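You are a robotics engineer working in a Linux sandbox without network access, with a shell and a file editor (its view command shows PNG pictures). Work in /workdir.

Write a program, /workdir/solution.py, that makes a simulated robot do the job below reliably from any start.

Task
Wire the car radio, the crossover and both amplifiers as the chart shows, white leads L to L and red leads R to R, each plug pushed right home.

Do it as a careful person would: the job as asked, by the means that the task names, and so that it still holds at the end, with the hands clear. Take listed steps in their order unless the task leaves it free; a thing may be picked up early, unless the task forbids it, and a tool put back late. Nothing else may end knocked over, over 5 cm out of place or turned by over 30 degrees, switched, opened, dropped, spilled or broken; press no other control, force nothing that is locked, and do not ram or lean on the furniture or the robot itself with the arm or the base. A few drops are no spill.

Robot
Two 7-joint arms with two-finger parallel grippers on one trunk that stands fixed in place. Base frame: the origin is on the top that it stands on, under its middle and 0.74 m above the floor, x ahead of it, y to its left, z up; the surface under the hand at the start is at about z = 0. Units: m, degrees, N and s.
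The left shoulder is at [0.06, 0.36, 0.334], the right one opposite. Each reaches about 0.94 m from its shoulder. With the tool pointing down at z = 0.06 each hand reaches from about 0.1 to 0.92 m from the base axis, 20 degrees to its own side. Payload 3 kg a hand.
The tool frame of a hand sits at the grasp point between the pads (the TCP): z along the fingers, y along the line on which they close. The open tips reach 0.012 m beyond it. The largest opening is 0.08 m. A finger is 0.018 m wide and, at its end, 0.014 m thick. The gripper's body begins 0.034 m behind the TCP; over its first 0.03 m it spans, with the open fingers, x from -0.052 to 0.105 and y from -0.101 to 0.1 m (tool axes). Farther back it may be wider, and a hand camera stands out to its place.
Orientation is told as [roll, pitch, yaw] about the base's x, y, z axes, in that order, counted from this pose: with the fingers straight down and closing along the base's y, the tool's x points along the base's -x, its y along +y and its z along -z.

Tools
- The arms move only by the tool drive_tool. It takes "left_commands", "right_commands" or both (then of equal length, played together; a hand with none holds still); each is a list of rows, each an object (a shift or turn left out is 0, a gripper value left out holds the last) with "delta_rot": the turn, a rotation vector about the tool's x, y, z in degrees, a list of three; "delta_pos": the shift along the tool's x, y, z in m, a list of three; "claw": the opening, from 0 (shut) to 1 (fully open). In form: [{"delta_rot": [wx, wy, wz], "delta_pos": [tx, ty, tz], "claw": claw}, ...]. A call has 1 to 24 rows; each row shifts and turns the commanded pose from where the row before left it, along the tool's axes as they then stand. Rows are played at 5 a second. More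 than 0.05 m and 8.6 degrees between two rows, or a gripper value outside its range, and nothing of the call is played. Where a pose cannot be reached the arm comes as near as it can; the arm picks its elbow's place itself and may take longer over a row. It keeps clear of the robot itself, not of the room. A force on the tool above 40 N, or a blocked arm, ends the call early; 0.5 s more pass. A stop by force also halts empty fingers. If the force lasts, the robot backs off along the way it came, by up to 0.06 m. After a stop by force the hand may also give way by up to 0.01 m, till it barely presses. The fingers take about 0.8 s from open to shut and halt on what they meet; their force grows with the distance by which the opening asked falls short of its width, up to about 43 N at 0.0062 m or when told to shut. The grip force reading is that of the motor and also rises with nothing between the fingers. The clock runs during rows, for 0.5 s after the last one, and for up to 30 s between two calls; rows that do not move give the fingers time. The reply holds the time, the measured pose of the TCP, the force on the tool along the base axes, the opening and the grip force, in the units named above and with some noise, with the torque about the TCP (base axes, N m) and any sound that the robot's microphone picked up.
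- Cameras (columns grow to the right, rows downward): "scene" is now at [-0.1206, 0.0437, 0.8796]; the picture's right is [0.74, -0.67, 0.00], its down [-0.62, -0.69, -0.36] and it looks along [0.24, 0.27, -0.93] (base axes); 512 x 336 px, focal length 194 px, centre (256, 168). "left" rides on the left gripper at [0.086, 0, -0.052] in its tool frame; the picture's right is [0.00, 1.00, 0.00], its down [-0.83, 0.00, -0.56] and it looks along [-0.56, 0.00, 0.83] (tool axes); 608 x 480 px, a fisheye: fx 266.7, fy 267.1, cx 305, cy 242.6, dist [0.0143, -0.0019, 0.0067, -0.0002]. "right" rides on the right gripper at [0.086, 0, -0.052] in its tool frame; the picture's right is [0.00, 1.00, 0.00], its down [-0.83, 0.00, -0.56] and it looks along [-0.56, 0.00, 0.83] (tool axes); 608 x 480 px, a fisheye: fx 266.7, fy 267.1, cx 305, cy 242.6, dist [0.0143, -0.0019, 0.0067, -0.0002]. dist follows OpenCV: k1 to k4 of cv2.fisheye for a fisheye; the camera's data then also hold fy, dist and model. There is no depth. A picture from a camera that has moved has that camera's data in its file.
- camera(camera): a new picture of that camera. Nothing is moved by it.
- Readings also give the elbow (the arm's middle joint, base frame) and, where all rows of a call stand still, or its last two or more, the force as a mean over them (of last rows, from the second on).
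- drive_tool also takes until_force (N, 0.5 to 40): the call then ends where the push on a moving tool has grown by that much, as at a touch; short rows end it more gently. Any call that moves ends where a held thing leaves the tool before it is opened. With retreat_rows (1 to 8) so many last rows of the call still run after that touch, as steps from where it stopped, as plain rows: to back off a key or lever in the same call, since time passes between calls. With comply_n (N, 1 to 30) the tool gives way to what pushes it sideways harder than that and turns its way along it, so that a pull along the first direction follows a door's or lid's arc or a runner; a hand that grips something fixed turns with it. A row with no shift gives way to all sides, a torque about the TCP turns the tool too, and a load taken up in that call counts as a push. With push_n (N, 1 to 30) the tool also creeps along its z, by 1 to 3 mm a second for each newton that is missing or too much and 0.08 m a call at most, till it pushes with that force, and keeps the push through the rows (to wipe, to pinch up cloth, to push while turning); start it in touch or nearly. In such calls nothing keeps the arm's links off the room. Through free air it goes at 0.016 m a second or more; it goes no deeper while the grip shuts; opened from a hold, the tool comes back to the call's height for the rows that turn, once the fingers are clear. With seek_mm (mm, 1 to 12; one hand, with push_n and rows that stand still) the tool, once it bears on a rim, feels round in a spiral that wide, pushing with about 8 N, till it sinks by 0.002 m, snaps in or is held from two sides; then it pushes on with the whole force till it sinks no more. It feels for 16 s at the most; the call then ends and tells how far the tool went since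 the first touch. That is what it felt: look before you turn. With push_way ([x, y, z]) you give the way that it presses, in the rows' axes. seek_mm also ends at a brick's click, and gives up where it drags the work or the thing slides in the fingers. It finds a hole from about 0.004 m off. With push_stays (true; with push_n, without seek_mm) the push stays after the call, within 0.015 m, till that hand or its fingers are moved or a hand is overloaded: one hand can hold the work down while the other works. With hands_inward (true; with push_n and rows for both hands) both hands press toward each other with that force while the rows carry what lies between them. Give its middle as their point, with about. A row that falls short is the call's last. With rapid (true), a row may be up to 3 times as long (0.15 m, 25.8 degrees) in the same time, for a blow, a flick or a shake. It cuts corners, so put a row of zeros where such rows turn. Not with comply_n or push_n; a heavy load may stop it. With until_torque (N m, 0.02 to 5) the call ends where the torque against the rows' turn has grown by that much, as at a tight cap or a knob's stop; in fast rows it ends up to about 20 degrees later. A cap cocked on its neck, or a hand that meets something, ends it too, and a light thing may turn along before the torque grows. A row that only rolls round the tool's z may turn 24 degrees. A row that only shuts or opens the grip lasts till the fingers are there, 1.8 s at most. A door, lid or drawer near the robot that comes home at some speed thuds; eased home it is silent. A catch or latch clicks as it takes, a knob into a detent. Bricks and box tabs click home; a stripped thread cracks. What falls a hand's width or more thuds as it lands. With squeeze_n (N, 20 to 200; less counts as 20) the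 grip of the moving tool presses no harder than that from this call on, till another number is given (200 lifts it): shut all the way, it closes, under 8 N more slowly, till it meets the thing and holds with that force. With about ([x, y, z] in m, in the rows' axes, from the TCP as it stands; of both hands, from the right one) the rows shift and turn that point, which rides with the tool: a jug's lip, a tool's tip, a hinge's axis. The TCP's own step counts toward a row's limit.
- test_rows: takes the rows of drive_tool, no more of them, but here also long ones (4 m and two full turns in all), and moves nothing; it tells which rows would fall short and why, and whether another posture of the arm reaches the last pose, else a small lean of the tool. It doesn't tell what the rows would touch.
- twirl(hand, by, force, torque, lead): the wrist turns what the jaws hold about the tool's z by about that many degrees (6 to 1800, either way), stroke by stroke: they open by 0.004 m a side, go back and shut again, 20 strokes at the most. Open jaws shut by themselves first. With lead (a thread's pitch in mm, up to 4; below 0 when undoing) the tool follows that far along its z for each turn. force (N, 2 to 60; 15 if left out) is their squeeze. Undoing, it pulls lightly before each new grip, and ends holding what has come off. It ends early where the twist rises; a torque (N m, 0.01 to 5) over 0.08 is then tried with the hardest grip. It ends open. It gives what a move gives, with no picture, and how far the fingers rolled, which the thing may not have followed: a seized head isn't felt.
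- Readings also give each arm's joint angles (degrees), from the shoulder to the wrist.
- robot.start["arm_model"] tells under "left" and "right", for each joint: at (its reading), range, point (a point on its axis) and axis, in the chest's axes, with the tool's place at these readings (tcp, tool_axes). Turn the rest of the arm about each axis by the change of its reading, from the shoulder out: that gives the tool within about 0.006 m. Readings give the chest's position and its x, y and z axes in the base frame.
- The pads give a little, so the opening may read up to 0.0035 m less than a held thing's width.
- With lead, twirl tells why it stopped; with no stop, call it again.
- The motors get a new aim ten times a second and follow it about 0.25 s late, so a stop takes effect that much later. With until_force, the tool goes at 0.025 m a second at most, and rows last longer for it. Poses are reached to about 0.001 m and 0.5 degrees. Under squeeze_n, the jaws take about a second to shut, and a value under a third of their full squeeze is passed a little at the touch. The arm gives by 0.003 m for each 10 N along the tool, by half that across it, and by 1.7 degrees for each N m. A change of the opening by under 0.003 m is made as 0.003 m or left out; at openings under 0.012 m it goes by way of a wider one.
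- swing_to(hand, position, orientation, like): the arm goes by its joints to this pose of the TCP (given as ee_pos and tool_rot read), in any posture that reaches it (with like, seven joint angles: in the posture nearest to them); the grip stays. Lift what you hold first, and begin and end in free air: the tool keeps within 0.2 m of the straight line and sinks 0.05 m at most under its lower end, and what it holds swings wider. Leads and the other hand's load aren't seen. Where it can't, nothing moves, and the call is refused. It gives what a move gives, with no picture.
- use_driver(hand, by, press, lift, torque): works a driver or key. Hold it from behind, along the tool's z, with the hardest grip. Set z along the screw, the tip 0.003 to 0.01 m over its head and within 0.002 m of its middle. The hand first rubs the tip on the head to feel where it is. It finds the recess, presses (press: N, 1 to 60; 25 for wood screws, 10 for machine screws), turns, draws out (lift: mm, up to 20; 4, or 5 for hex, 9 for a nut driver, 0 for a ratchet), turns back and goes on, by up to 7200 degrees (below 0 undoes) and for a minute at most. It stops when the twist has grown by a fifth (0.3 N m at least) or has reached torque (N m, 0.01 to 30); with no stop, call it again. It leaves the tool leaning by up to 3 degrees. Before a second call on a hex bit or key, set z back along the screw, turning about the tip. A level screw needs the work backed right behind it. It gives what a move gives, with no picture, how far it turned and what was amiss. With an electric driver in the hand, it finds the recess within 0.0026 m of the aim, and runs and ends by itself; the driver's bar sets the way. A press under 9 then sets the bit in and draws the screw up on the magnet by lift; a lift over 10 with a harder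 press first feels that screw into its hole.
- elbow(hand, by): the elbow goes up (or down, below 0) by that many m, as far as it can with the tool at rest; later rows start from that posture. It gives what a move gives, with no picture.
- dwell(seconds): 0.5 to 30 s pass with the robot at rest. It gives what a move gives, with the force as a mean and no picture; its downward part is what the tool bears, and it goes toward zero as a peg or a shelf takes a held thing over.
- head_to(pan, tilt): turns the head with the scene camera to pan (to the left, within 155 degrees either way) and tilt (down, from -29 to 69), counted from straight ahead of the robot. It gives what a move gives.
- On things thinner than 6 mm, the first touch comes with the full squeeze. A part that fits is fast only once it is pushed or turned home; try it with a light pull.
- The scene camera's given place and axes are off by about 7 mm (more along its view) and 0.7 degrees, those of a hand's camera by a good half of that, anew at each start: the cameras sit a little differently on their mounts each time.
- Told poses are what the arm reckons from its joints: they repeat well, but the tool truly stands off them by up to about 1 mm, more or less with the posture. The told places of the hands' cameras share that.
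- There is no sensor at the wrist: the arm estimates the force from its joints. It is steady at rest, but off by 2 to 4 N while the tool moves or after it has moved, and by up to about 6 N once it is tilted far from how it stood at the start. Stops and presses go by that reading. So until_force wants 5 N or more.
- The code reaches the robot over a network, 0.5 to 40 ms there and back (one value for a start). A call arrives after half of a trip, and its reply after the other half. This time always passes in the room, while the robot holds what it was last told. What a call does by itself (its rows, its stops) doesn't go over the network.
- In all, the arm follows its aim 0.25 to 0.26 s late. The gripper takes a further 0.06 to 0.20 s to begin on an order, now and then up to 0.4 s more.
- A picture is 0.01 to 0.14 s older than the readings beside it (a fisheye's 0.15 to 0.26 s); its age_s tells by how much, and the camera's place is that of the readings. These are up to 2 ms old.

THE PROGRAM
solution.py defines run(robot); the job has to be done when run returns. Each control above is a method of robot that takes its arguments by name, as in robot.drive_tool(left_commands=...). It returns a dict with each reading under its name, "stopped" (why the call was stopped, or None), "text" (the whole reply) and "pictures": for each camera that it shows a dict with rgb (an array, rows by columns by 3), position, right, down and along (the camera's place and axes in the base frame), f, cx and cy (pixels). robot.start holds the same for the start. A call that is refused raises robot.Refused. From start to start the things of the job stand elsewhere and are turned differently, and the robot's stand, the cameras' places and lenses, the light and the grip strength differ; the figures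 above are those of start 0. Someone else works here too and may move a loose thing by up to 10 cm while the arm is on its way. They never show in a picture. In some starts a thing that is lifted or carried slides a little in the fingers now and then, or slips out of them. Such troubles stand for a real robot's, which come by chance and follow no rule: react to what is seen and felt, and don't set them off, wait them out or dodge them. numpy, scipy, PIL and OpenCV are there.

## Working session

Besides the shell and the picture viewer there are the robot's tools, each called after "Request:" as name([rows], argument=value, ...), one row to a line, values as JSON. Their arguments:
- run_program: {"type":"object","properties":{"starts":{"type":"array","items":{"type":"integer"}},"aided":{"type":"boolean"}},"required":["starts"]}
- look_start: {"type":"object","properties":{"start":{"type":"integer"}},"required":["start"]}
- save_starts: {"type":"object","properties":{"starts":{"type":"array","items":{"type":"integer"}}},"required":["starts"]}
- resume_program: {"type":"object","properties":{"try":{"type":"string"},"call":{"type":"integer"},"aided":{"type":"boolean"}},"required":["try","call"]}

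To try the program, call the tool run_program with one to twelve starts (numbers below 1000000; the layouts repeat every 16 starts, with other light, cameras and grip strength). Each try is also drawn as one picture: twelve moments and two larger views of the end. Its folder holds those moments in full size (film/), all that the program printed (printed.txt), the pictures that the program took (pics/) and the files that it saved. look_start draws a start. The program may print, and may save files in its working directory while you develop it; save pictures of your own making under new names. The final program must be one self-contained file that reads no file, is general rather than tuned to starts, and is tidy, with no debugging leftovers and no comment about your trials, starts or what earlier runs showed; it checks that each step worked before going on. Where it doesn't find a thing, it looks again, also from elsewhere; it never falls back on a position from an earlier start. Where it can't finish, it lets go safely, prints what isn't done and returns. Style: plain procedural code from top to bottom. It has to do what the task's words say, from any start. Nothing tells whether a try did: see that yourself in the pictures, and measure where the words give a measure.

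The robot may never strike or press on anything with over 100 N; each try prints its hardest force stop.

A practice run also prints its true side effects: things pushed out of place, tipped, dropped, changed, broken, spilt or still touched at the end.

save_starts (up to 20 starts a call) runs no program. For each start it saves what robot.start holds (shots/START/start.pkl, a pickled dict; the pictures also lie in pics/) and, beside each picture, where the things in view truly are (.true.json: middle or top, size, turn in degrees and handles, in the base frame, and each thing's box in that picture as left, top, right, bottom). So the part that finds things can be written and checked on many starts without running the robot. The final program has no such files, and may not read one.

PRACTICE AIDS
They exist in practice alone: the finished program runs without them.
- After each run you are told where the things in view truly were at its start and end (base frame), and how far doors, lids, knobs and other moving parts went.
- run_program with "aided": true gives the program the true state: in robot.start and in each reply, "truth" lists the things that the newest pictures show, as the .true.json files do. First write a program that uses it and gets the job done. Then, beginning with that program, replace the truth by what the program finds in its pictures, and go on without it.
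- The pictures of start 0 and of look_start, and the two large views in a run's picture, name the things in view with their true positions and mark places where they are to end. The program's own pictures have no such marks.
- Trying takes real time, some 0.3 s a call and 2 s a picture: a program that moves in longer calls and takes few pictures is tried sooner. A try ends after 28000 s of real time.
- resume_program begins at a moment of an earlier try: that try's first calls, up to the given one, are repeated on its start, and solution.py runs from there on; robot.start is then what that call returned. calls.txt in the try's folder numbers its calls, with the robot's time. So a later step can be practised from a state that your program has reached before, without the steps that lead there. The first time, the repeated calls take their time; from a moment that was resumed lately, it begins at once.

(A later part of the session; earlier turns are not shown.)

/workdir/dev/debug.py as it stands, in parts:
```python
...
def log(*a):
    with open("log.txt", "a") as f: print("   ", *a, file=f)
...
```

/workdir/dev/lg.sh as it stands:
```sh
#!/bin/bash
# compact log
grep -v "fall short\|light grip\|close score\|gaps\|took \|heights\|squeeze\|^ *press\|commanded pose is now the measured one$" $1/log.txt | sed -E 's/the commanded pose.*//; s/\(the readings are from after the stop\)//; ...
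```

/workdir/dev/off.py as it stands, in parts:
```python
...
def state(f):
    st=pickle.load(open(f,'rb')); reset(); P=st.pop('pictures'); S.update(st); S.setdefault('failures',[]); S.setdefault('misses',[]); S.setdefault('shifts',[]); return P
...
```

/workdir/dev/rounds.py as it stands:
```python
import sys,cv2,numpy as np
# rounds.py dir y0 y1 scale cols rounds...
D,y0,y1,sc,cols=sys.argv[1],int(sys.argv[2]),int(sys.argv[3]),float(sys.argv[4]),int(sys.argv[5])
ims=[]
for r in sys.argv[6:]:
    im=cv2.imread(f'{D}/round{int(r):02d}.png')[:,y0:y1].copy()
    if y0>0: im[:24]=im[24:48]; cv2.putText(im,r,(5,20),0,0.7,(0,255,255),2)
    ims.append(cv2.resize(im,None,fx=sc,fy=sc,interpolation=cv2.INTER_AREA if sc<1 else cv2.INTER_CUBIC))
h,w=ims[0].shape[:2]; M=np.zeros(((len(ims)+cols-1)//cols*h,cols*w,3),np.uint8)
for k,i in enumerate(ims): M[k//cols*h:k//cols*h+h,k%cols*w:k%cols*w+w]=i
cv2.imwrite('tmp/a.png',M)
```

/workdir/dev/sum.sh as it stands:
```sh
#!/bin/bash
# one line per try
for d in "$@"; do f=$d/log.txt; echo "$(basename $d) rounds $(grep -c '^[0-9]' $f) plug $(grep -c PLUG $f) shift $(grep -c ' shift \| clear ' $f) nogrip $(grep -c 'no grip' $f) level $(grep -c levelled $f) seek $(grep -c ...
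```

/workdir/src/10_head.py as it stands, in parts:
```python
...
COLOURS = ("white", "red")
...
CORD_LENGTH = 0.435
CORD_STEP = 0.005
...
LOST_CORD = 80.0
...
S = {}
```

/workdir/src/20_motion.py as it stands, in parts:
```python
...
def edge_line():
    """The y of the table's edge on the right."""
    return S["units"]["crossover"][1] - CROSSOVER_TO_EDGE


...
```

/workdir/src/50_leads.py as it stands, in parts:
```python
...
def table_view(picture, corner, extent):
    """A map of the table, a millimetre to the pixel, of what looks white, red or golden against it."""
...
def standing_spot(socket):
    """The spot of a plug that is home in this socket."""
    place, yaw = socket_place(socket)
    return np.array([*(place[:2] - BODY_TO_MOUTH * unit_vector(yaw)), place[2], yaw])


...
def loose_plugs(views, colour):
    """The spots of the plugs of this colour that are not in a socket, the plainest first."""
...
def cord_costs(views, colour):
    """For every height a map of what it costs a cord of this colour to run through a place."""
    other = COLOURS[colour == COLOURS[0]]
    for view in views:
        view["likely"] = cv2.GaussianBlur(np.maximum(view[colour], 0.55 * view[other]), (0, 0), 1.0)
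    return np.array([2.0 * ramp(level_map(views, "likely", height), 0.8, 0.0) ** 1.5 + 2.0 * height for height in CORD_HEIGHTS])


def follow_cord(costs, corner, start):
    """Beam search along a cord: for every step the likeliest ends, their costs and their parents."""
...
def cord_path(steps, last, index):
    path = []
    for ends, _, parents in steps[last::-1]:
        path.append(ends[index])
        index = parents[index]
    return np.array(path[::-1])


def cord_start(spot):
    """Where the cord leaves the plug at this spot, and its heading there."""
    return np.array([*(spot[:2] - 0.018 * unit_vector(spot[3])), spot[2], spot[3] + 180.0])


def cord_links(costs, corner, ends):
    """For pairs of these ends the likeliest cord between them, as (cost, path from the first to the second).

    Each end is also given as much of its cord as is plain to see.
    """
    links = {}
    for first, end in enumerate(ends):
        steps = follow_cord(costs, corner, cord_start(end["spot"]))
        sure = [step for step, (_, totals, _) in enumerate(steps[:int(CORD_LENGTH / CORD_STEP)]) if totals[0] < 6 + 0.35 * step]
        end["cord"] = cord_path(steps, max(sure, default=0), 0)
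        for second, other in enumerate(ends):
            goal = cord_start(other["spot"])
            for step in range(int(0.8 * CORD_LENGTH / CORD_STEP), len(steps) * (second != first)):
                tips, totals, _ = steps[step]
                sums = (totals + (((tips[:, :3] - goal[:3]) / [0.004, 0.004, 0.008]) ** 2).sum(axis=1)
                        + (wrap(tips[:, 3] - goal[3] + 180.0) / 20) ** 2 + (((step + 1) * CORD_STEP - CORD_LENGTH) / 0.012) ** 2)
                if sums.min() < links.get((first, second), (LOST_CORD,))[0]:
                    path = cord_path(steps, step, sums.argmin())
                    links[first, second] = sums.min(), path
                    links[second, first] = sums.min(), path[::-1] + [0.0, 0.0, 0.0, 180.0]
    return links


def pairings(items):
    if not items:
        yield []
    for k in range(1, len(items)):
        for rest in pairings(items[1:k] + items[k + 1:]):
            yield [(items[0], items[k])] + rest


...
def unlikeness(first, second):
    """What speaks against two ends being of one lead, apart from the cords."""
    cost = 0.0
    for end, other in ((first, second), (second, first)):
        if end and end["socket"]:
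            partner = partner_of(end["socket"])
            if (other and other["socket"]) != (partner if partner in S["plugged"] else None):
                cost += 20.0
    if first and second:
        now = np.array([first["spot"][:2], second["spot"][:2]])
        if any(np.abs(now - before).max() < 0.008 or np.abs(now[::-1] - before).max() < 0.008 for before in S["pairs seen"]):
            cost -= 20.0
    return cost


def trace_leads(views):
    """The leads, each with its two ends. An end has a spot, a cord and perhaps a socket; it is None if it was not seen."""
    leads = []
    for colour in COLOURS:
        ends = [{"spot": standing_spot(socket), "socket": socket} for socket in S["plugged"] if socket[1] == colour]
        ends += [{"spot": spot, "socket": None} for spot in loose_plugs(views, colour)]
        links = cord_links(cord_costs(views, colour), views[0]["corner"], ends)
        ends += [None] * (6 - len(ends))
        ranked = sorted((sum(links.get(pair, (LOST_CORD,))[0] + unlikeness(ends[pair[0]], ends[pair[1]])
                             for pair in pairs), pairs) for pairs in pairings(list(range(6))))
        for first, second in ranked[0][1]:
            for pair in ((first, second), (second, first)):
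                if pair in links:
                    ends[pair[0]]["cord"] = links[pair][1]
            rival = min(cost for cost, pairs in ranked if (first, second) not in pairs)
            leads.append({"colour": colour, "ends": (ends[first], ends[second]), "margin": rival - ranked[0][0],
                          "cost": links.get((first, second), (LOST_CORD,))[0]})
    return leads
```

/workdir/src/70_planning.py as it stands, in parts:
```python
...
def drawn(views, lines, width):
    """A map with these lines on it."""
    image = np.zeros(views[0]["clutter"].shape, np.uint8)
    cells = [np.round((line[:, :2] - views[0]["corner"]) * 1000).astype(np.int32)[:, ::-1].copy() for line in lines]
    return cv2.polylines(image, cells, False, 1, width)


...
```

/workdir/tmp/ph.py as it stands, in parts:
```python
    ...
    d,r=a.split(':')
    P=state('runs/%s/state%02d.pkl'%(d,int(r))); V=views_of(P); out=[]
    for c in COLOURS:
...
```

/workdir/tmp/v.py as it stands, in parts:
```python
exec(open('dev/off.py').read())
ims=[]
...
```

Request:
run_program(starts=[26,24,23,28,30,31])

```text
start 26: the program ran to its end; ended at 1477 s after 900 calls; force stops 0; side effects: none; picture: runs/029_start26/film.png
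truly, at the start (base frame, m): white audio lead middle [0.239, 0.286, 0.003]; white plug middle [0.208, 0.159, 0.006], turned -15.0 degrees; white plug middle [0.252, 0.156, 0.006], turned -16.0 degrees; red audio lead middle [0.367, 0.263, 0.003]; red plug middle [0.346, 0.134, 0.006], turned -167.0 degrees; red plug middle [0.39, 0.134, 0.006], turned -12.0 degrees; white audio lead middle [0.303, 0.092, 0.003]; white plug middle [0.304, -0.04, 0.006], turned 8.0 degrees; white plug middle [0.347, -0.029, 0.006], turned 7.0 degrees; red audio lead middle [0.147, 0.125, 0.003]; red plug middle [0.119, -0.003, 0.006], turned -170.0 degrees; red plug middle [0.163, -0.005, 0.006], turned -15.0 degrees; white audio lead middle [0.287, -0.253, 0.003]; white plug middle [0.261, -0.128, 0.006], turned -170.0 degrees; white plug middle [0.305, -0.121, 0.006], turned 2.0 degrees; red audio lead middle [0.277, -0.381, 0.004]
truly, at the end (base frame, m): white audio lead middle [0.262, 0.254, 0.015]; white plug middle [0.386, 0.175, 0.032], turned 85.0 degrees; white plug middle [0.386, 0.332, 0.032], turned -13.0 degrees; red audio lead middle [0.269, -0.054, 0.016]; red plug middle [0.386, -0.164, 0.032], turned 92.0 degrees; red plug middle [0.386, 0.056, 0.032], turned -102.0 degrees; white audio lead middle [0.271, -0.014, 0.013]; white plug middle [0.386, -0.128, 0.032], turned -9.0 degrees; white plug middle [0.386, 0.092, 0.032], turned -85.0 degrees; red audio lead middle [0.263, 0.223, 0.016]; red plug middle [0.386, 0.138, 0.032], turned 80.0 degrees; red plug middle [0.386, 0.296, 0.032], turned 88.0 degrees; white audio lead middle [0.297, -0.157, 0.014]; white plug middle [0.386, 0.01, 0.032], turned 91.0 degrees; white plug middle [0.386, -0.318, 0.032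], turned 90.0 degrees; red audio lead middle [0.297, -0.185, 0.015]
All six leads are wired and every plug is home.

start 24: the program ran to its end; ended at 2028 s after 1157 calls; force stops 3, the hardest at 40 N; side effects: none; picture: runs/029_start24/film.png
truly, at the start (base frame, m): white audio lead middle [0.178, 0.563, 0.003]; white plug middle [0.203, 0.435, 0.006], turned 9.0 degrees; white plug middle [0.244, 0.45, 0.006], turned 9.0 degrees; red audio lead middle [0.361, 0.459, 0.003]; red plug middle [0.346, 0.331, 0.006], turned -179.0 degrees; red plug middle [0.39, 0.329, 0.006], turned -8.0 degrees; white audio lead middle [0.336, 0.265, 0.003]; white plug middle [0.336, 0.15, 0.006], turned -63.0 degrees; white plug middle [0.379, 0.14, 0.006], turned -23.0 degrees; red audio lead middle [0.247, 0.306, 0.003]; red plug middle [0.173, 0.197, 0.006], turned 169.0 degrees; red plug middle [0.213, 0.179, 0.006], turned -39.0 degrees; white audio lead middle [0.131, -0.115, 0.003]; white plug middle [0.164, 0.012, 0.006], turned -26.0 degrees; white plug middle [0.204, -0.006, 0.006], turned -37.0 degrees; red audio lead middle [0.381, -0.119, 0.003]
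truly, at the end (base frame, m): white audio lead middle [0.276, 0.447, 0.018]; white plug middle [0.386, 0.374, 0.032], turned 89.0 degrees; white plug middle [0.386, 0.532, 0.032], turned 98.0 degrees; red audio lead middle [0.286, 0.424, 0.018]; red plug middle [0.386, 0.339, 0.032], turned -92.0 degrees; red plug middle [0.386, 0.496, 0.032], turned 79.0 degrees; white audio lead middle [0.297, 0.167, 0.023]; white plug middle [0.386, 0.072, 0.032], turned 91.0 degrees; white plug middle [0.386, 0.292, 0.032], turned -88.0 degrees; red audio lead middle [0.271, 0.147, 0.015]; red plug middle [0.386, 0.036, 0.032], turned -84.0 degrees; red plug middle [0.386, 0.256, 0.032], turned -93.0 degrees; white audio lead middle [0.294, 0.046, 0.014]; white plug middle [0.386, 0.21, 0.032], turned 92.0 degrees; white plug middle [0.386, -0.118, 0.032], turned -147.0 degrees; red audio lead middle [0.329, 0.011, 0.026]
All six leads are wired and every plug is home.

start 23: the program ran to its end; ended at 1944 s after 1022 calls; force stops 0; side effects: none; picture: runs/029_start23/film.png
truly, at the start (base frame, m): white audio lead middle [0.338, 0.586, 0.003]; white plug middle [0.305, 0.46, 0.006], turned -17.0 degrees; white plug middle [0.349, 0.456, 0.006], turned -22.0 degrees; red audio lead middle [0.359, 0.498, 0.004]; red plug middle [0.324, 0.375, 0.006], turned -165.0 degrees; red plug middle [0.367, 0.366, 0.006], turned -169.0 degrees; white audio lead middle [0.373, 0.175, 0.004]; white plug middle [0.344, 0.063, 0.006], turned 167.0 degrees; white plug middle [0.382, 0.042, 0.006], turned -30.0 degrees; red audio lead middle [0.263, 0.19, 0.003]; red plug middle [0.22, 0.066, 0.006], turned -177.0 degrees; red plug middle [0.263, 0.059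, 0.006], turned -22.0 degrees; white audio lead middle [0.201, -0.085, 0.003]; white plug middle [0.122, 0.019, 0.006], turned 15.0 degrees; red audio lead middle [0.341, -0.183, 0.003]; red plug middle [0.334, -0.052, 0.006], turned 176.0 degrees
truly, at the end (base frame, m): white audio lead middle [0.274, 0.453, 0.024]; white plug middle [0.386, 0.532, 0.032], turned -90.0 degrees; white plug middle [0.386, 0.374, 0.032], turned -90.0 degrees; red audio lead middle [0.303, 0.435, 0.019]; red plug middle [0.386, 0.338, 0.032], turned -88.0 degrees; red plug middle [0.386, 0.496, 0.032], turned -90.0 degrees; white audio lead middle [0.325, 0.204, 0.019]; white plug middle [0.386, 0.292, 0.032], turned 90.0 degrees; white plug middle [0.386, 0.073, 0.032], turned -103.0 degrees; red audio lead middle [0.294, 0.008, 0.012]; red plug middle [0.386, -0.154, 0.032], turned 60.0 degrees; red plug middle [0.386, 0.174, 0.032], turned 32.0 degrees; white audio lead middle [0.333, 0.04, 0.02]; white plug middle [0.386, -0.118, 0.032], turned 89.0 degrees; white plug middle [0.386, 0.21, 0.032], turned 87.0 degrees; red audio lead middle [0.332, 0.113, 0.029]
All six leads are wired and every plug is home.

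start 28: the program ran to its end; ended at 1506 s after 825 calls; force stops 0; side effects: none; picture: runs/029_start28/film.png
truly, at the start (base frame, m): white audio lead middle [0.244, 0.485, 0.004]; white plug middle [0.185, 0.366, 0.006], turned 159.0 degrees; white plug middle [0.226, 0.358, 0.006], turned 166.0 degrees; red audio lead middle [0.279, 0.496, 0.004]; red plug middle [0.275, 0.369, 0.006], turned 178.0 degrees; red plug middle [0.319, 0.368, 0.006], turned 2.0 degrees; white audio lead middle [0.439, 0.209, 0.045]; white plug middle [0.352, 0.145, 0.006], turned 145.0 degrees; white plug middle [0.386, 0.118, 0.006], turned -52.0 degrees; red audio lead middle [0.199, 0.223, 0.003]; red plug middle [0.176, 0.094, 0.006], turned -32.0 degrees; white audio lead middle [0.1, -0.09, 0.003]; red audio lead middle [0.324, -0.207, 0.003]; red plug middle [0.341, -0.078, 0.006], turned 165.0 degrees; red plug middle [0.383, -0.091, 0.006], turned -28.0 degrees
truly, at the end (base frame, m): white audio lead middle [0.262, 0.451, 0.02]; white plug middle [0.386, 0.532, 0.032], turned -94.0 degrees; white plug middle [0.386, 0.374, 0.032], turned 91.0 degrees; red audio lead middle [0.28, 0.414, 0.019]; red plug middle [0.386, 0.338, 0.032], turned 89.0 degrees; red plug middle [0.386, 0.496, 0.032], turned 88.0 degrees; white audio lead middle [0.297, 0.052, 0.012]; white plug middle [0.386, -0.118, 0.032], turned 88.0 degrees; white plug middle [0.386, 0.21, 0.032], turned -89.0 degrees; red audio lead middle [0.344, 0.02, 0.024]; red plug middle [0.386, -0.152, 0.032], turned -167.0 degrees; red plug middle [0.386, 0.174, 0.032], turned 86.0 degrees; white audio lead middle [0.274, 0.188, 0.014]; white plug middle [0.386, 0.292, 0.032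], turned 92.0 degrees; white plug middle [0.386, 0.072, 0.032], turned -165.0 degrees; red audio lead middle [0.276, 0.138, 0.015]
All six leads are wired and every plug is home.

start 30: the program ran to its end; ended at 2464 s after 1485 calls; force stops 3, the hardest at 40 N; side effects: none; picture: runs/029_start30/film.png
truly, at the start (base frame, m): white audio lead middle [0.186, 0.466, 0.003]; white plug middle [0.205, 0.336, 0.006], turned 7.0 degrees; white plug middle [0.247, 0.35, 0.006], turned 6.0 degrees; red audio lead middle [0.374, 0.475, 0.003]; red plug middle [0.337, 0.361, 0.006], turned 159.0 degrees; red plug middle [0.376, 0.341, 0.006], turned -32.0 degrees; white audio lead middle [0.329, 0.175, 0.003]; white plug middle [0.331, 0.044, 0.006], turned -1.0 degrees; white plug middle [0.374, 0.052, 0.006], turned -2.0 degrees; red audio lead middle [0.22, 0.187, 0.003]; red plug middle [0.148, 0.078, 0.006], turned 169.0 degrees; red plug middle [0.188, 0.06, 0.006], turned -36.0 degrees; white audio lead middle [0.326, -0.076, 0.003]; white plug middle [0.236, 0.02, 0.006], turned 5.0 degrees; white plug middle [0.274, 0.043, 0.006], turned 23.0 degrees; red audio lead middle [0.309, -0.171, 0.004]
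truly, at the end (base frame, m): white audio lead middle [0.278, 0.449, 0.02]; white plug middle [0.386, 0.375, 0.032], turned -28.0 degrees; white plug middle [0.386, 0.532, 0.031], turned -68.0 degrees; red audio lead middle [0.343, 0.442, 0.029]; red plug middle [0.386, 0.495, 0.032], turned 91.0 degrees; red plug middle [0.386, 0.338, 0.032], turned -92.0 degrees; white audio lead middle [0.279, 0.195, 0.013]; white plug middle [0.386, 0.073, 0.032], turned -85.0 degrees; white plug middle [0.386, 0.292, 0.031], turned -63.0 degrees; red audio lead middle [0.339, 0.122, 0.018]; red plug middle [0.386, 0.036, 0.032], turned 90.0 degrees; red plug middle [0.386, 0.256, 0.032], turned 91.0 degrees; white audio lead middle [0.325, 0.034, 0.025]; white plug middle [0.386, 0.21, 0.032], turned -91.0 degrees; white plug middle [0.386, -0.117, 0.032], turned 90.0 degrees; red audio lead middle [0.251, 0.039, 0.006]
Not done: these sockets are not wired as the chart shows: low red, bass red

start 31: the program ran to its end; ended at 1566 s after 909 calls; force stops 0; side effects: none; picture: runs/029_start31/film.png
truly, at the start (base frame, m): white audio lead middle [0.176, 0.542, 0.003]; white plug middle [0.219, 0.418, 0.006], turned 18.0 degrees; white plug middle [0.258, 0.44, 0.006], turned 17.0 degrees; red audio lead middle [0.378, 0.557, 0.003]; red plug middle [0.335, 0.447, 0.006], turned 155.0 degrees; red plug middle [0.372, 0.423, 0.006], turned -38.0 degrees; white audio lead middle [0.344, 0.326, 0.004]; white plug middle [0.342, 0.196, 0.006], turned 119.0 degrees; white plug middle [0.387, 0.202, 0.006], turned -13.0 degrees; red audio lead middle [0.334, 0.176, 0.003]; red plug middle [0.319, 0.046, 0.006], turned -160.0 degrees; red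 plug middle [0.362, 0.048, 0.006], turned -14.0 degrees; white audio lead middle [0.139, -0.114, 0.003]; white plug middle [0.187, 0.008, 0.006], turned -43.0 degrees; white plug middle [0.224, -0.015, 0.006], turned -44.0 degrees; red audio lead middle [0.262, -0.168, 0.003]
truly, at the end (base frame, m): white audio lead middle [0.269, 0.43, 0.02]; white plug middle [0.386, 0.532, 0.032], turned -90.0 degrees; white plug middle [0.386, 0.374, 0.032], turned -93.0 degrees; red audio lead middle [0.262, 0.41, 0.018]; red plug middle [0.386, 0.338, 0.032], turned -90.0 degrees; red plug middle [0.386, 0.496, 0.032], turned 71.0 degrees; white audio lead middle [0.271, 0.18, 0.017]; white plug middle [0.386, 0.072, 0.032], turned 90.0 degrees; white plug middle [0.386, 0.292, 0.032], turned -90.0 degrees; red audio lead middle [0.282, 0.145, 0.016]; red plug middle [0.386, 0.036, 0.032], turned 77.0 degrees; red plug middle [0.386, 0.256, 0.032], turned -87.0 degrees; white audio lead middle [0.295, 0.048, 0.019]; white plug middle [0.386, 0.21, 0.032], turned -91.0 degrees; white plug middle [0.386, -0.118, 0.032], turned -90.0 degrees; red audio lead middle [0.294, 0.009, 0.018]
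All six leads are wired and every plug is home.
```

```bash
cd /workdir; sed -i 's/ arm \$(grep/ shake $(grep -c shaken $f) mend $(grep -c "put right" $f) arm $(grep/' dev/sum.sh; dev/sum.sh runs/029_*; grep -h "elbow to" runs/029_*/log.txt | cut -c1-150 | sort -k9 | head -5; dev/lg.sh runs/029_start30 130 | sed -E 's/ t=[0-9]+//' | grep -v elbow | tail -42
```

```text
029_start23 rounds 32 plug 12 shift 19 nogrip 1 level 0 seek 0 pop 0 thud 0 stop40 0 carry 0 shake 0 mend 0 arm 0 | All six leads are wired and every plug is home.
029_start24 rounds 32 plug 18 shift 13 nogrip 4 level 4 seek 6 pop 0 thud 0 stop40 3 carry 2 shake 0 mend 0 arm 0 | All six leads are wired and every plug is home.
029_start26 rounds 25 plug 13 shift 11 nogrip 1 level 3 seek 2 pop 0 thud 0 stop40 0 carry 0 shake 0 mend 0 arm 0 | All six leads are wired and every plug is home.
029_start28 rounds 24 plug 12 shift 11 nogrip 0 level 1 seek 0 pop 0 thud 0 stop40 0 carry 1 shake 0 mend 0 arm 0 | All six leads are wired and every plug is home.
029_start30 rounds 58 plug 19 shift 22 nogrip 11 level 5 seek 1 pop 1 thud 0 stop40 3 carry 1 shake 0 mend 1 arm 0 | Not done: these sockets are not wired as the chart shows: low red, bass red
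029_start31 rounds 27 plug 12 shift 14 nogrip 0 level 2 seek 0 pop 0 thud 0 stop40 0 carry 0 shake 0 mend 0 arm 0 | All six leads are wired and every plug is home.
 levelled at 0.0127 0.0112 18.5
32 c936 in9 left plug [0.284,0.594,0.013,-18] [0,180,0,0] cost 0.2 PLUG in/red [0.36,0.34,-180.02] | w13 w18 w23 r29 r80 r1
 levelled at 0.0125 0.0112 17.7
33 c984 in10 | w12 w18 w23 r80 r80 r4
34 c999 in10 right plug [0.351,0.131,0.016,61.8] [0,0,0,-5] cost 6.9 shift bass/red [0.26,0.09,1.8] | w11 w18 w24 r80 r80 r
35 c1016 in10 | w11 w19 w23 r27 r80 r80
36 c1029 in10 | w11 w18 w22 r80 r75 r6
37 c1044 in10 right plug [0.349,0.132,0.016,64.8] [0,0,0,-5] cost 7.5 shift bass/red [0.26,0.09,4.8] | w11 w19 w22 r80 r80 
 no grip [ 0.0014 -0.0002 0.001 ] 0.0029
38 c1066 in10 | w12 w18 w23 r28 r80 r80
39 c1079 in10 | w11 w16 w23 r28 r80 r80
40 c1092 in10 | w12 w18 w24 r27 r80 r80
 put right ('high','red') False
 ! call 1098.0 drive_tool heard pop
41 c1118 in9 left cord b0.19 [0.311,-0.153,0.012,32.097] [0,-30,0,0] cost 7.5 shift high/red [0.17,0.08,-117.9] | w10 w19 w
 no grip [ 0.0001 -0.0006 0.0036] 0.0163
42 c1140 in9 left cord b0.23 [0.284,-0.182,0.012,0.097] cost 9.1 shift high/red [0.23,0.12,-149.9] | w11 w18 w24 r27 r80 r8
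43 c1167 in9 right plug [0.334,0.252,0.015,34.8] [0,0,0,-2.5] cost 0.5 PLUG high/red [0.36,0.26,-0.02] | w10 w18 w80 r80 r8
 levelled at 0.0177 0.0106 19.5
 push -14.7:0 -12.3:0 -10.6:1 -10.6:5 -10.5:9 -10.4:12
 seek None [12.5 -0.7 2.3] the held thing left the tool; the comma
 push -1.6:0 0.4:0
44 c1223 in9 right plug [0.351,0.261,0.016,36] [0,0,0,-5] cost 0.7 PLUG high/red [0.36,0.26,-0.02] | w12 w18 w18 r80 r80 r5
 levelled at 0.0190 0.0102 18.1
 carry ended stopped in row 1 (right hand): the held thing left the tool;
45 c1258 in9 left plug [0.352,0.26,0.016,36] [0,0,0,-5] cost 0.7 PLUG high/red [0.36,0.26,-0.02] | w12 w18 w80 r80 r78 r6
 levelled at 0.0141 0.0106 29.2
46 c1309 in10 | w11 w19 w80 r80 r80 r6
47 c1322 in10 | w12 w18 w80 r80 r80 r6
48 c1335 in10 | w11 w17 w80 r80 r80 r6
49 c1348 in10 | w12 w19 w80 r80 r80 r6
50 c1363 in10 left plug [0.37,-0.006,0.017,-36.2] [0,-20,0,8] cost 8.2 shift low/red [0.26,-0.02,-36.2] | w10 w18 w80 r80 r
 no grip [-0.0006 -0.0001 0.0069] 0.0218
51 c1385 in10 left plug [0.37,-0.006,0.017,-35] [0,-20,0,8] cost 9.7 shift bass/red [0.26,-0.02,-35] | w13 w17 w80 r80 r80 
 no grip [ 0.0002 -0.0002 0.0063] 0.0218
52 c1405 in10 | w12 w19 w80 r80 r80 r6
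53 c1418 in10 | w12 w19 w80 r80 r80 r7
54 c1431 in10 | w12 w17 w80 r80 r78 r6
55 c1444 in10 | w13 w19 w80 r80 r80 r6
56 c1457 in10 | w13 w17 w80 r80 r80 r6
57 c1470 in10 | w11 w17 w80 r80 r80 r5
58 c1483 in10 | w13 w18 w80 r80 r80 r6
```

```bash
cd /workdir && n=$(grep -c '^[0-9]' runs/029_start30/log.txt); python3 dev/rounds.py runs/029_start30 0 1212 0.62 2 1 12 $((n-16)) $((n-10)) $((n-7)) $n
```

```text
(no output)
```

View /workdir/tmp/a.png

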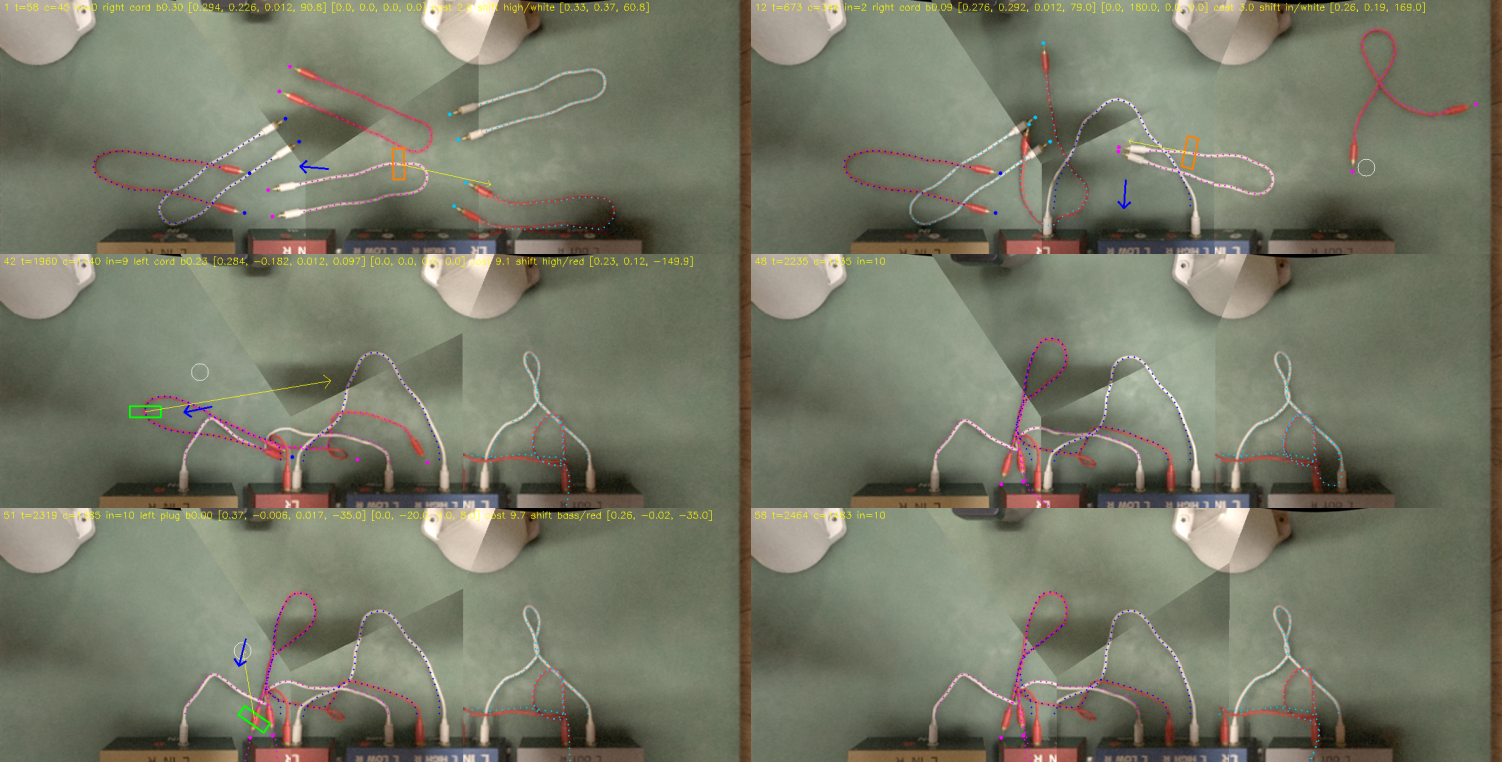

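```bash
cd /workdir && dev/lg.sh runs/029_start30 150 | sed -E 's/ t=[0-9]+//; s/\|.*//' | grep -v elbow | head -52; echo; dev/lg.sh runs/029_start24 130 | sed -E 's/ t=[0-9]+//; s/\|.*//' | grep -v elbow | grep -B1 -v '^[0-9]' | grep -v '^--'
```

```text
1 c45 in0 right cord b0.30 [0.294,0.226,0.012,90.8] cost 2.9 shift high/white [0.33,0.37,60.8] 
2 c71 in0 right plug [0.303,0.189,0.015,93.2] [0,200,0,-2.5] cost 1.9 PLUG high/white [0.36,0.29,179.98] 
 no grip [0.0009 0.0002 0.0098] 0.0208
3 c93 in0 right plug [0.303,0.189,0.015,93.2] [0,200,0,-2.5] cost 3.3 PLUG high/white [0.36,0.29,179.98] 
 no grip [0. 0.0007 0.0102] 0.0208
4 c115 in0 right cord b0.04 [0.313,0.221,0.012,221.2] [0,-30,0,0] cost 3.2 shift high/white [0.29,0.18,221.2] 
 no grip [0.0004 0.0009 0.003 ] 0.0157
5 c138 in0 right cord b0.07 [0.294,0.274,0.012,87] [0,180,0,0] cost 2.1 shift treble/white [0.29,0.19,87] 
6 c164 in0 right cord b0.29 [0.293,0.321,0.012,58] cost 3.4 shift high/white [0.28,0.37,58] 
 ! call 175.3 drive_tool right: row 1 (other arm short by 0.02 m and 0.0 degrees)
 ! call 176.0 drive_tool right: row 1 (other arm short by 0.02 m and 0.0 degrees)
7 c190 in0 left plug [0.307,0.167,0.015,-94.8] [0,0,0,2.5] cost 0.4 PLUG high/white [0.36,0.29,-0.02] 
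8 c231 in1 right plug [0.263,0.22,0.014,71] [-0.004,170,0,0] cost 1.6 PLUG treble/white [0.36,0.07,180.1] 
9 c268 in2 left cord b0.26 [0.364,0.572,0.012,3.2] [0,-15,0,0] cost 2.9 shift radio/red [0.1,0.69,63.2] 
 ! call 274.6 drive_tool stopped in row 1 (left hand): passed its limit at 40 N ; the commanded
10 c294 in2 left cord b0.26 [0.147,0.553,0.015,55] [0,0,24,0] cost 5.7 shift radio/white [0.31,0.42,25] 
 ! call 299.1 drive_tool stopped in row 7 (left hand): passed its limit at 40 N ; the commanded
11 c320 in2 left cord b0.20 [0.092,0.673,0.012,-63.2] cost 2.6 shift in/red [0.13,0.66,-33.2] 
12 c346 in2 right cord b0.09 [0.276,0.292,0.012,79] [0,180,0,0] cost 3.0 shift in/white [0.26,0.19,169] 
 ! call 352.7 drive_tool stopped in row 1 (right hand): passed its limit at 40 N ; the commande
 no grip [ 0.0004 -0. -0.0004] 0.0099
 ! swing_to refused it found no way there; nothing moved
 ! call 356.6 drive_tool right: row 4 (other arm short by 0.003 m and 1.0 degrees)
13 c369 in2 right cord b0.11 [0.28,0.309,0.012,77.2] [0,180,0,0] cost 3.1 shift in/white [0.24,0.2,167.2] 
14 c395 in2 left plug [0.333,0.181,0.015,36.8] [0,20,0,-2.5] cost 0.8 PLUG in/white [0.36,0.37,-0.02] 
15 c437 in3 left plug [0.34,0.151,0.016,-55.8] [0,0,0,5] cost 1.0 PLUG radio/white [0.36,0.53,0.02] 
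16 c477 in4 left cord b0.08 [0.207,0.645,0.012,66.8] cost 2.4 shift in/red [0.13,0.66,-23.2] 
 ! swing_to refused it found no way there; nothing moved
17 c502 in4 left cord b0.14 [0.172,0.579,0.015,-2.2] [0,15,24,0] cost 4.0 shift radio/red [0.15,0.68,-2.2] 
18 c527 in4 right plug [0.128,0.058,0.013,186] cost 1.1 PLUG treble/red [0.36,0.04,0.1] 
19 c570 in5 left plug [0.259,0.027,0.013,11] [0,200,0,0] cost 1.3 PLUG high/red [0.36,0.26,-180.02] 
 no grip [-0.0002 -0.0005 0.0085] 0.0224
20 c592 in5 right plug [0.258,0.027,0.014,191] [0,20,0,0] cost 2.1 PLUG high/red [0.36,0.26,-0.02] 
21 c634 in6 right plug [0.275,0.049,0.014,124.2] cost 0.1 PLUG bass/white [0.36,-0.12,0.1] 
22 c675 in7 left plug [0.23,0.011,0.014,-52.2] [0,180,0,0] cost 0.2 PLUG low/white [0.36,0.21,-180.02] 
23 c712 in8 left plug [0.176,0.702,0.066,101] [0,20,0,0] cost 2.7 PLUG radio/red [0.36,0.5,0.02] 
24 c729 in8 left plug [0.04,0.682,0.014,172.2] cost 4.3 PLUG in/red [0.36,0.34,-0.02] 
 no grip [-0.0004 -0.0006 0. ] 0.0029
25 c752 in8 left plug [0.041,0.687,0.014,162.6] cost 4.6 PLUG radio/red [0.36,0.5,0.02] 
 no grip [ 0.0002 -0.0003 -0.0002] 0.0026
26 c775 in8 left cord b0.04 [0.08,0.644,0.014,24] [0,180,9,0] cost 4.9 shift radio/red [0.28,0.66,54] 
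27 c800 in8 left cord b0.27 [0.198,0.626,0.012,-101.8] cost 3.4 shift in/red [0.36,0.43,-41.8] 
28 c817 in8 left cord b0.29 [0.207,0.641,0.012,37.2] [0,180,0,0] cost 3.9 shift in/red [0.36,0.44,97.2] 
29 c834 in8 left cord b0.21 [0.196,0.611,0.014,106.2] [0,0,12,0] cost 3.9 shift radio/red [0.12,0.66,46.2] 
30 c859 in8 left cord b0.16 [0.178,0.595,0.014,38.6] [0,0,12,0] cost 5.4 shift in/red [0.35,0.49,38.6] 
31 c885 in8 left plug [0.249,0.693,0.014,121.8] cost 0.2 PLUG radio/red [0.36,0.5,0.02] 
 levelled at 0.0127 0.0112 18.5
32 c936 in9 left plug [0.284,0.594,0.013,-18] [0,180,0,0] cost 0.2 PLUG in/red [0.36,0.34,-180.02] 
 levelled at 0.0125 0.0112 17.7
33 c984 in10 
34 c999 in10 right plug [0.351,0.131,0.016,61.8] [0,0,0,-5] cost 6.9 shift bass/red [0.26,0.09,1.8] 
35 c1016 in10 

8 c260 in3 left plug [0.318,0.611,0.014,32.8] [0,-20,0,0] cost 1.0 PLUG in/red [0.36,0.34,0.01] 
 no grip [0.0005 0.0001 0.0008] 0.015
9 c282 in3 left plug [0.319,0.611,0.014,-147.2] [0,160,0,0] cost 2.0 PLUG in/red [0.36,0.34,-179.99] 
 no grip [0.0001 0.0001 0.0107] 0.022
10 c303 in3 left cord b0.05 [0.294,0.575,0.012,57.809] cost 3.1 shift in/red [0.2,0.65,27.81] 
 ! call 308.7 drive_tool stopped in row 7 (left hand): passed its limit at 40 N ; the commanded
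15 c478 in6 left plug [0.289,0.049,0.014,-115.8] cost 2.3 PLUG high/white [0.36,0.29,0.01] 
 push -13.3:0 -11.5:0 -9.5:0 -7.7:0 -7.2:5 -7.2:11
 seek None [10.3 6.3 -0.9]
 push -5.3:6 -5.1:10 -4.8:13 -4.1:16 -3.0:18 -1.5:18 1.0:17
 ! call 515.0 drive_tool stopped in row 3 (left hand): passed its limit at 40 N ; the commanded
 seek None [18.3 -6.9 2.8] passed its limit a
 push
 carry ended stopped in row 2 (left hand): changed by as much as was asked;
17 c565 in6 left cord b0.26 [0.37,-0.213,0.014,4.8] [0,30,-9,0] cost 3.7 shift bass/red [0.33,-0.25,34.8] 
 no grip [ 0.0005 -0.0002 0.0034] 0.0164
18 c587 in6 left cord b0.26 [0.366,-0.212,0.014,-6] [0,30,-9,0] cost 4.3 shift bass/red [0.33,-0.25,24] 
 no grip [-0.0002 -0.001 0.0026] 0.0164
23 c729 in7 right plug [0.273,0.2,0.014,13.8] cost 0.3 PLUG high/white [0.36,0.29,0.01] 
 levelled at 0.0147 0.0109 32.0
24 c782 in8 right plug [0.359,0.009,0.015,170.4] [0,0,0,-2.5] cost 0.3 PLUG bass/red [0.36,-0.15,0.21] 
 levelled at 0.0134 0.0109 32.4
 push -13.5:0 -11.2:0 -9.2:0 -8.9:2 -8.9:9 -8.7:14
 seek None [7.8 2.4 5.7]
 push -7.6:4 -7.3:9 -5.8:11 -4.2:12 -0.5:7 1.9:8
 ! call 831.5 drive_tool stopped in row 3 (right hand): passed its limit at 40 N ; the commande
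 seek None [17.4 -2.8 -3.6] passed its limit
 push
 carry ended stopped in row 2 (right hand): changed by as much as was asked;
25 c856 in8 left plug [0.18,-0.173,0.014,-159.6] cost 0.3 PLUG bass/red [0.36,-0.15,0.21] 
 levelled at 0.0134 0.0109 19.8
 push -13.4:0 -12.2:0 -10.0:1 -8.1:3 -7.4:4 -6.5:7 -5.5:9 -4.8:13 -2.1:12 -2.1:17 -2.0:21
 seek None [11.9 0.3 -1.8] it sank and bears again,or is held from
 push -3.9:5 -3.9:8 -3.7:13 -3.6:16
 seek None [11.9 -0.3 -7.2]
 push -3.9:3 -3.8:7 -2.7:10 -2.4:13 -2.1:18 -2.1:20
27 c974 in9 left plug [0.208,-0.099,0.014,-52.2] cost 0.8 PLUG bass/red [0.36,-0.15,0.21] 
 levelled at 0.0137 0.0109 31.8
```

```bash
cd /workdir && cat > tmp/mg.py <<'E'
import glob,re
n=0
for d in sorted(glob.glob('runs/02[459]_*')):
    if d.endswith('025_start26') or d.endswith('start21'): continue
    for l in open(d+'/log.txt'):
        m=re.match(r'(\d+) t=.* in=(\d+) .*PLUG (\w+)/(\w)\w+ .*\| (.*)',l)
        if m and int(m[2])%2:
            n+=1
            L=[(int(a),int(b)) for c,a,b in re.findall(r'([wr])(\d+)/(-?\d+)',m[5]) if c==m[4]]
            if min(b for a,b in L)<30: print(d[5:],m[1],m[3],m[4],L)
print(n)
E
python3 tmp/mg.py
python3 - <<'E'
s=open('/workdir/src/50_leads.py').read()
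a=s.index('def cord_links('); b=s.index('def pairings(')
s=s[:a]+'''def cord_links(costs, corner, ends):
    """For pairs of these numbered ends the likeliest cord between them, as (cost, path from the first to the second).

    Each end is also given as much of its cord as is plain to see.
    """
    links = {}
    for first, end in ends.items():
        steps = follow_cord(costs, corner, cord_start(end["spot"]))
        sure = [step for step, (_, totals, _) in enumerate(steps[:int(CORD_LENGTH / CORD_STEP)]) if totals[0] < 6 + 0.35 * step]
        end["cord"] = cord_path(steps, max(sure, default=0), 0)
        for second, other in ends.items():
'''+s[s.index('            goal = cord_start(other["spot"])'):]
a=s.index('def trace_leads(')
s=s[:a]+'''def ranked_pairings(ends, links):
    """All ways to pair the six ends, each with its cost, the best first."""
    return sorted((sum(links.get(pair, (LOST_CORD,))[0] + unlikeness(ends.get(pair[0]), ends.get(pair[1])) for pair in pairs), pairs)
                  for pairs in pairings(list(range(6))))


def trace_leads(views):
    """The leads, each with its two ends. An end has a spot, a cord and perhaps a socket; it is None if it was not seen.

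    Cords that are not plain are traced a second time, with the plain ones taken off the map.
    """
    leads, corner = [], views[0]["corner"]
    for colour in COLOURS:
        ends = [{"spot": standing_spot(socket), "socket": socket} for socket in S["plugged"] if socket[1] == colour]
        ends = dict(enumerate(ends + [{"spot": spot, "socket": None} for spot in loose_plugs(views, colour)]))
        costs = cord_costs(views, colour)
        links = cord_links(costs, corner, ends)
        plain = [pair for pair in ranked_pairings(ends, links)[0][1] if links.get(pair, (LOST_CORD,))[0] < PLAIN_CORD]
        if 0 < len(plain) < 3:
            costs = np.maximum(costs, 1.0 * drawn(views, [links[pair][1] for pair in plain], 7))
            second_try = cord_links(costs, corner, {key: end for key, end in ends.items() if key not in sum(plain, ())})
            links.update({pair: link for pair, link in second_try.items() if link[0] < links.get(pair, (LOST_CORD,))[0]})
        ranked = ranked_pairings(ends, links)
        for first, second in ranked[0][1]:
            for pair in ((first, second), (second, first)):
                if pair in links:
                    ends[pair[0]]["cord"] = links[pair][1]
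            rival = min(cost for cost, pairs in ranked if (first, second) not in pairs)
            leads.append({"colour": colour, "ends": (ends.get(first), ends.get(second)), "margin": rival - ranked[0][0],
                          "cost": links.get((first, second), (LOST_CORD,))[0]})
    return leads
'''
open('/workdir/tmp/50_new.py','w').write(s)
E
cat > tmp/tr.py <<'E'
exec(open('dev/off.py').read())
PLAIN_CORD=20
VAR={'old':open('src/50_leads.py').read(),'new':open('tmp/50_new.py').read()}
for a in sys.argv[1:]:
    d,r=a.split(':')
    P=state('runs/%s/state%02d.pkl'%(d,int(r))); S['pairs seen']=[]
    V=[table_view(p,(0.03,edge_line()),(0.4,1.212)) for p in P]; out=[]; first=None
    for k,s in VAR.items():
        exec(s); t=time.time(); L=trace_leads(V)
        key=sorted(tuple(sorted(tuple(e['spot'][:2].round(3)) if e else (0,0) for e in l['ends'])) for l in L); first=first or key
        out.append(k+('!' if key!=first else '')+' '+' '.join('%d/%d'%(l['cost'],l['margin']) if l['margin']<60 else '%d'%l['cost'] for l in L))
    print(a[4:],' | '.join(out),flush=True)
E
python3 tmp/tr.py 026_start10:{6,7,8,16} 025_start24:{14,19,29,34,41} 029_start30:{33,36,43,48} > tmp/t1.txt & python3 tmp/tr.py 026_start11:{8,10,14,16} 025_start26:{13,23,25} 025_start22:{18,30} 029_start30:{20,25,28} > tmp/t2.txt; wait; cat tmp/t1.txt tmp/t2.txt
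```

```text
029_start30 19 high r [(80, 20), (3, 96), (80, 20)]
029_start30 32 in r [(29, 10), (80, 10), (11, 68)]
029_start30 43 high r [(80, 3), (80, 63), (6, 3)]
029_start30 44 high r [(80, 6), (80, 66), (5, 6)]
029_start30 45 high r [(80, 4), (78, 65), (6, 4)]
115
start10:6 old 11/9 8/52 80/9 6 3 7 | new 11/9 8/52 80/9 6 3 7
start10:7 old 80/54 7 25/54 6 8 8 | new 80/54 7 25/54 6 8 8
start10:8 old 64/15 6/29 80/15 6 9 5 | new 64/15 6/29 80/15 6 9 5
start10:16 old 30/49 31/48 80/48 6 10 11 | new 30/49 31/48 80/48 6 10 11
start24:14 old 8 8 5 80/44 13 4/44 | new 8 8 5 29 13 4
start24:19 old 9 23 5 80 6 4 | new 9 23 5 28 6 4
start24:29 old 11/40 80/27 80/27 19 9 5 | new 11/54 80/41 66/41 19 9 5
start24:34 old 12 51 80 24 9 9 | new 12 32 80 24 9 9
start24:41 old 11 75 80 22 8 19 | new 11 75 80 22 8 19
start30:33 old 12 18 23 80/59 80 4/59 | new 12 18 23 80/59 80 4/59
start30:36 old 11 18 22 80/51 75 6/51 | new 11 18 22 80/51 75 6/51
start30:43 old 10 18 80 80/3 80/43 6/3 | new 10 18 20 80/3 80/43 6/3
start30:48 old 11 17 80 80/44 80 6/44 | new 11 17 20 80/44 80 6/44
start11:8 old 7 5/29 80/29 4 80 3 | new 7 5 35 4 80 3
start11:10 old 6 17 80 5 80 4 | new 6 17 80 5 80 4
start11:14 old 5 8 8 6 12 80 | new 5 8 8 6 12 80
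start11:16 old 21 8 12 10 80 16 | new 21 8 12 10 80 16
start26:13 old 10 10 6 6 80 4 | new 10 10 6 6 7 4
start26:23 old 16 12 8 9 80 6 | new 16 12 8 9 80 6
start26:25 old 16 12 11 9 80 7 | new 16 12 11 9 80 7
start22:18 old 10 9 8 7 51 4 | new 10 9 8 7 51 4
start22:30 old 11 10 8 11 50 7 | new 11 10 8 11 50 7
start30:20 old 8 16 14 18 3 80 | new 8 16 14 18 3 80
start30:25 old 12 17 24 27/12 80/0 80/0 | new 12 17 24 27/12 80/0 80/0
start30:28 old 12 17 22 25/14 80/14 10/41 | new 12 17 22 25/14 80/14 10/41
```

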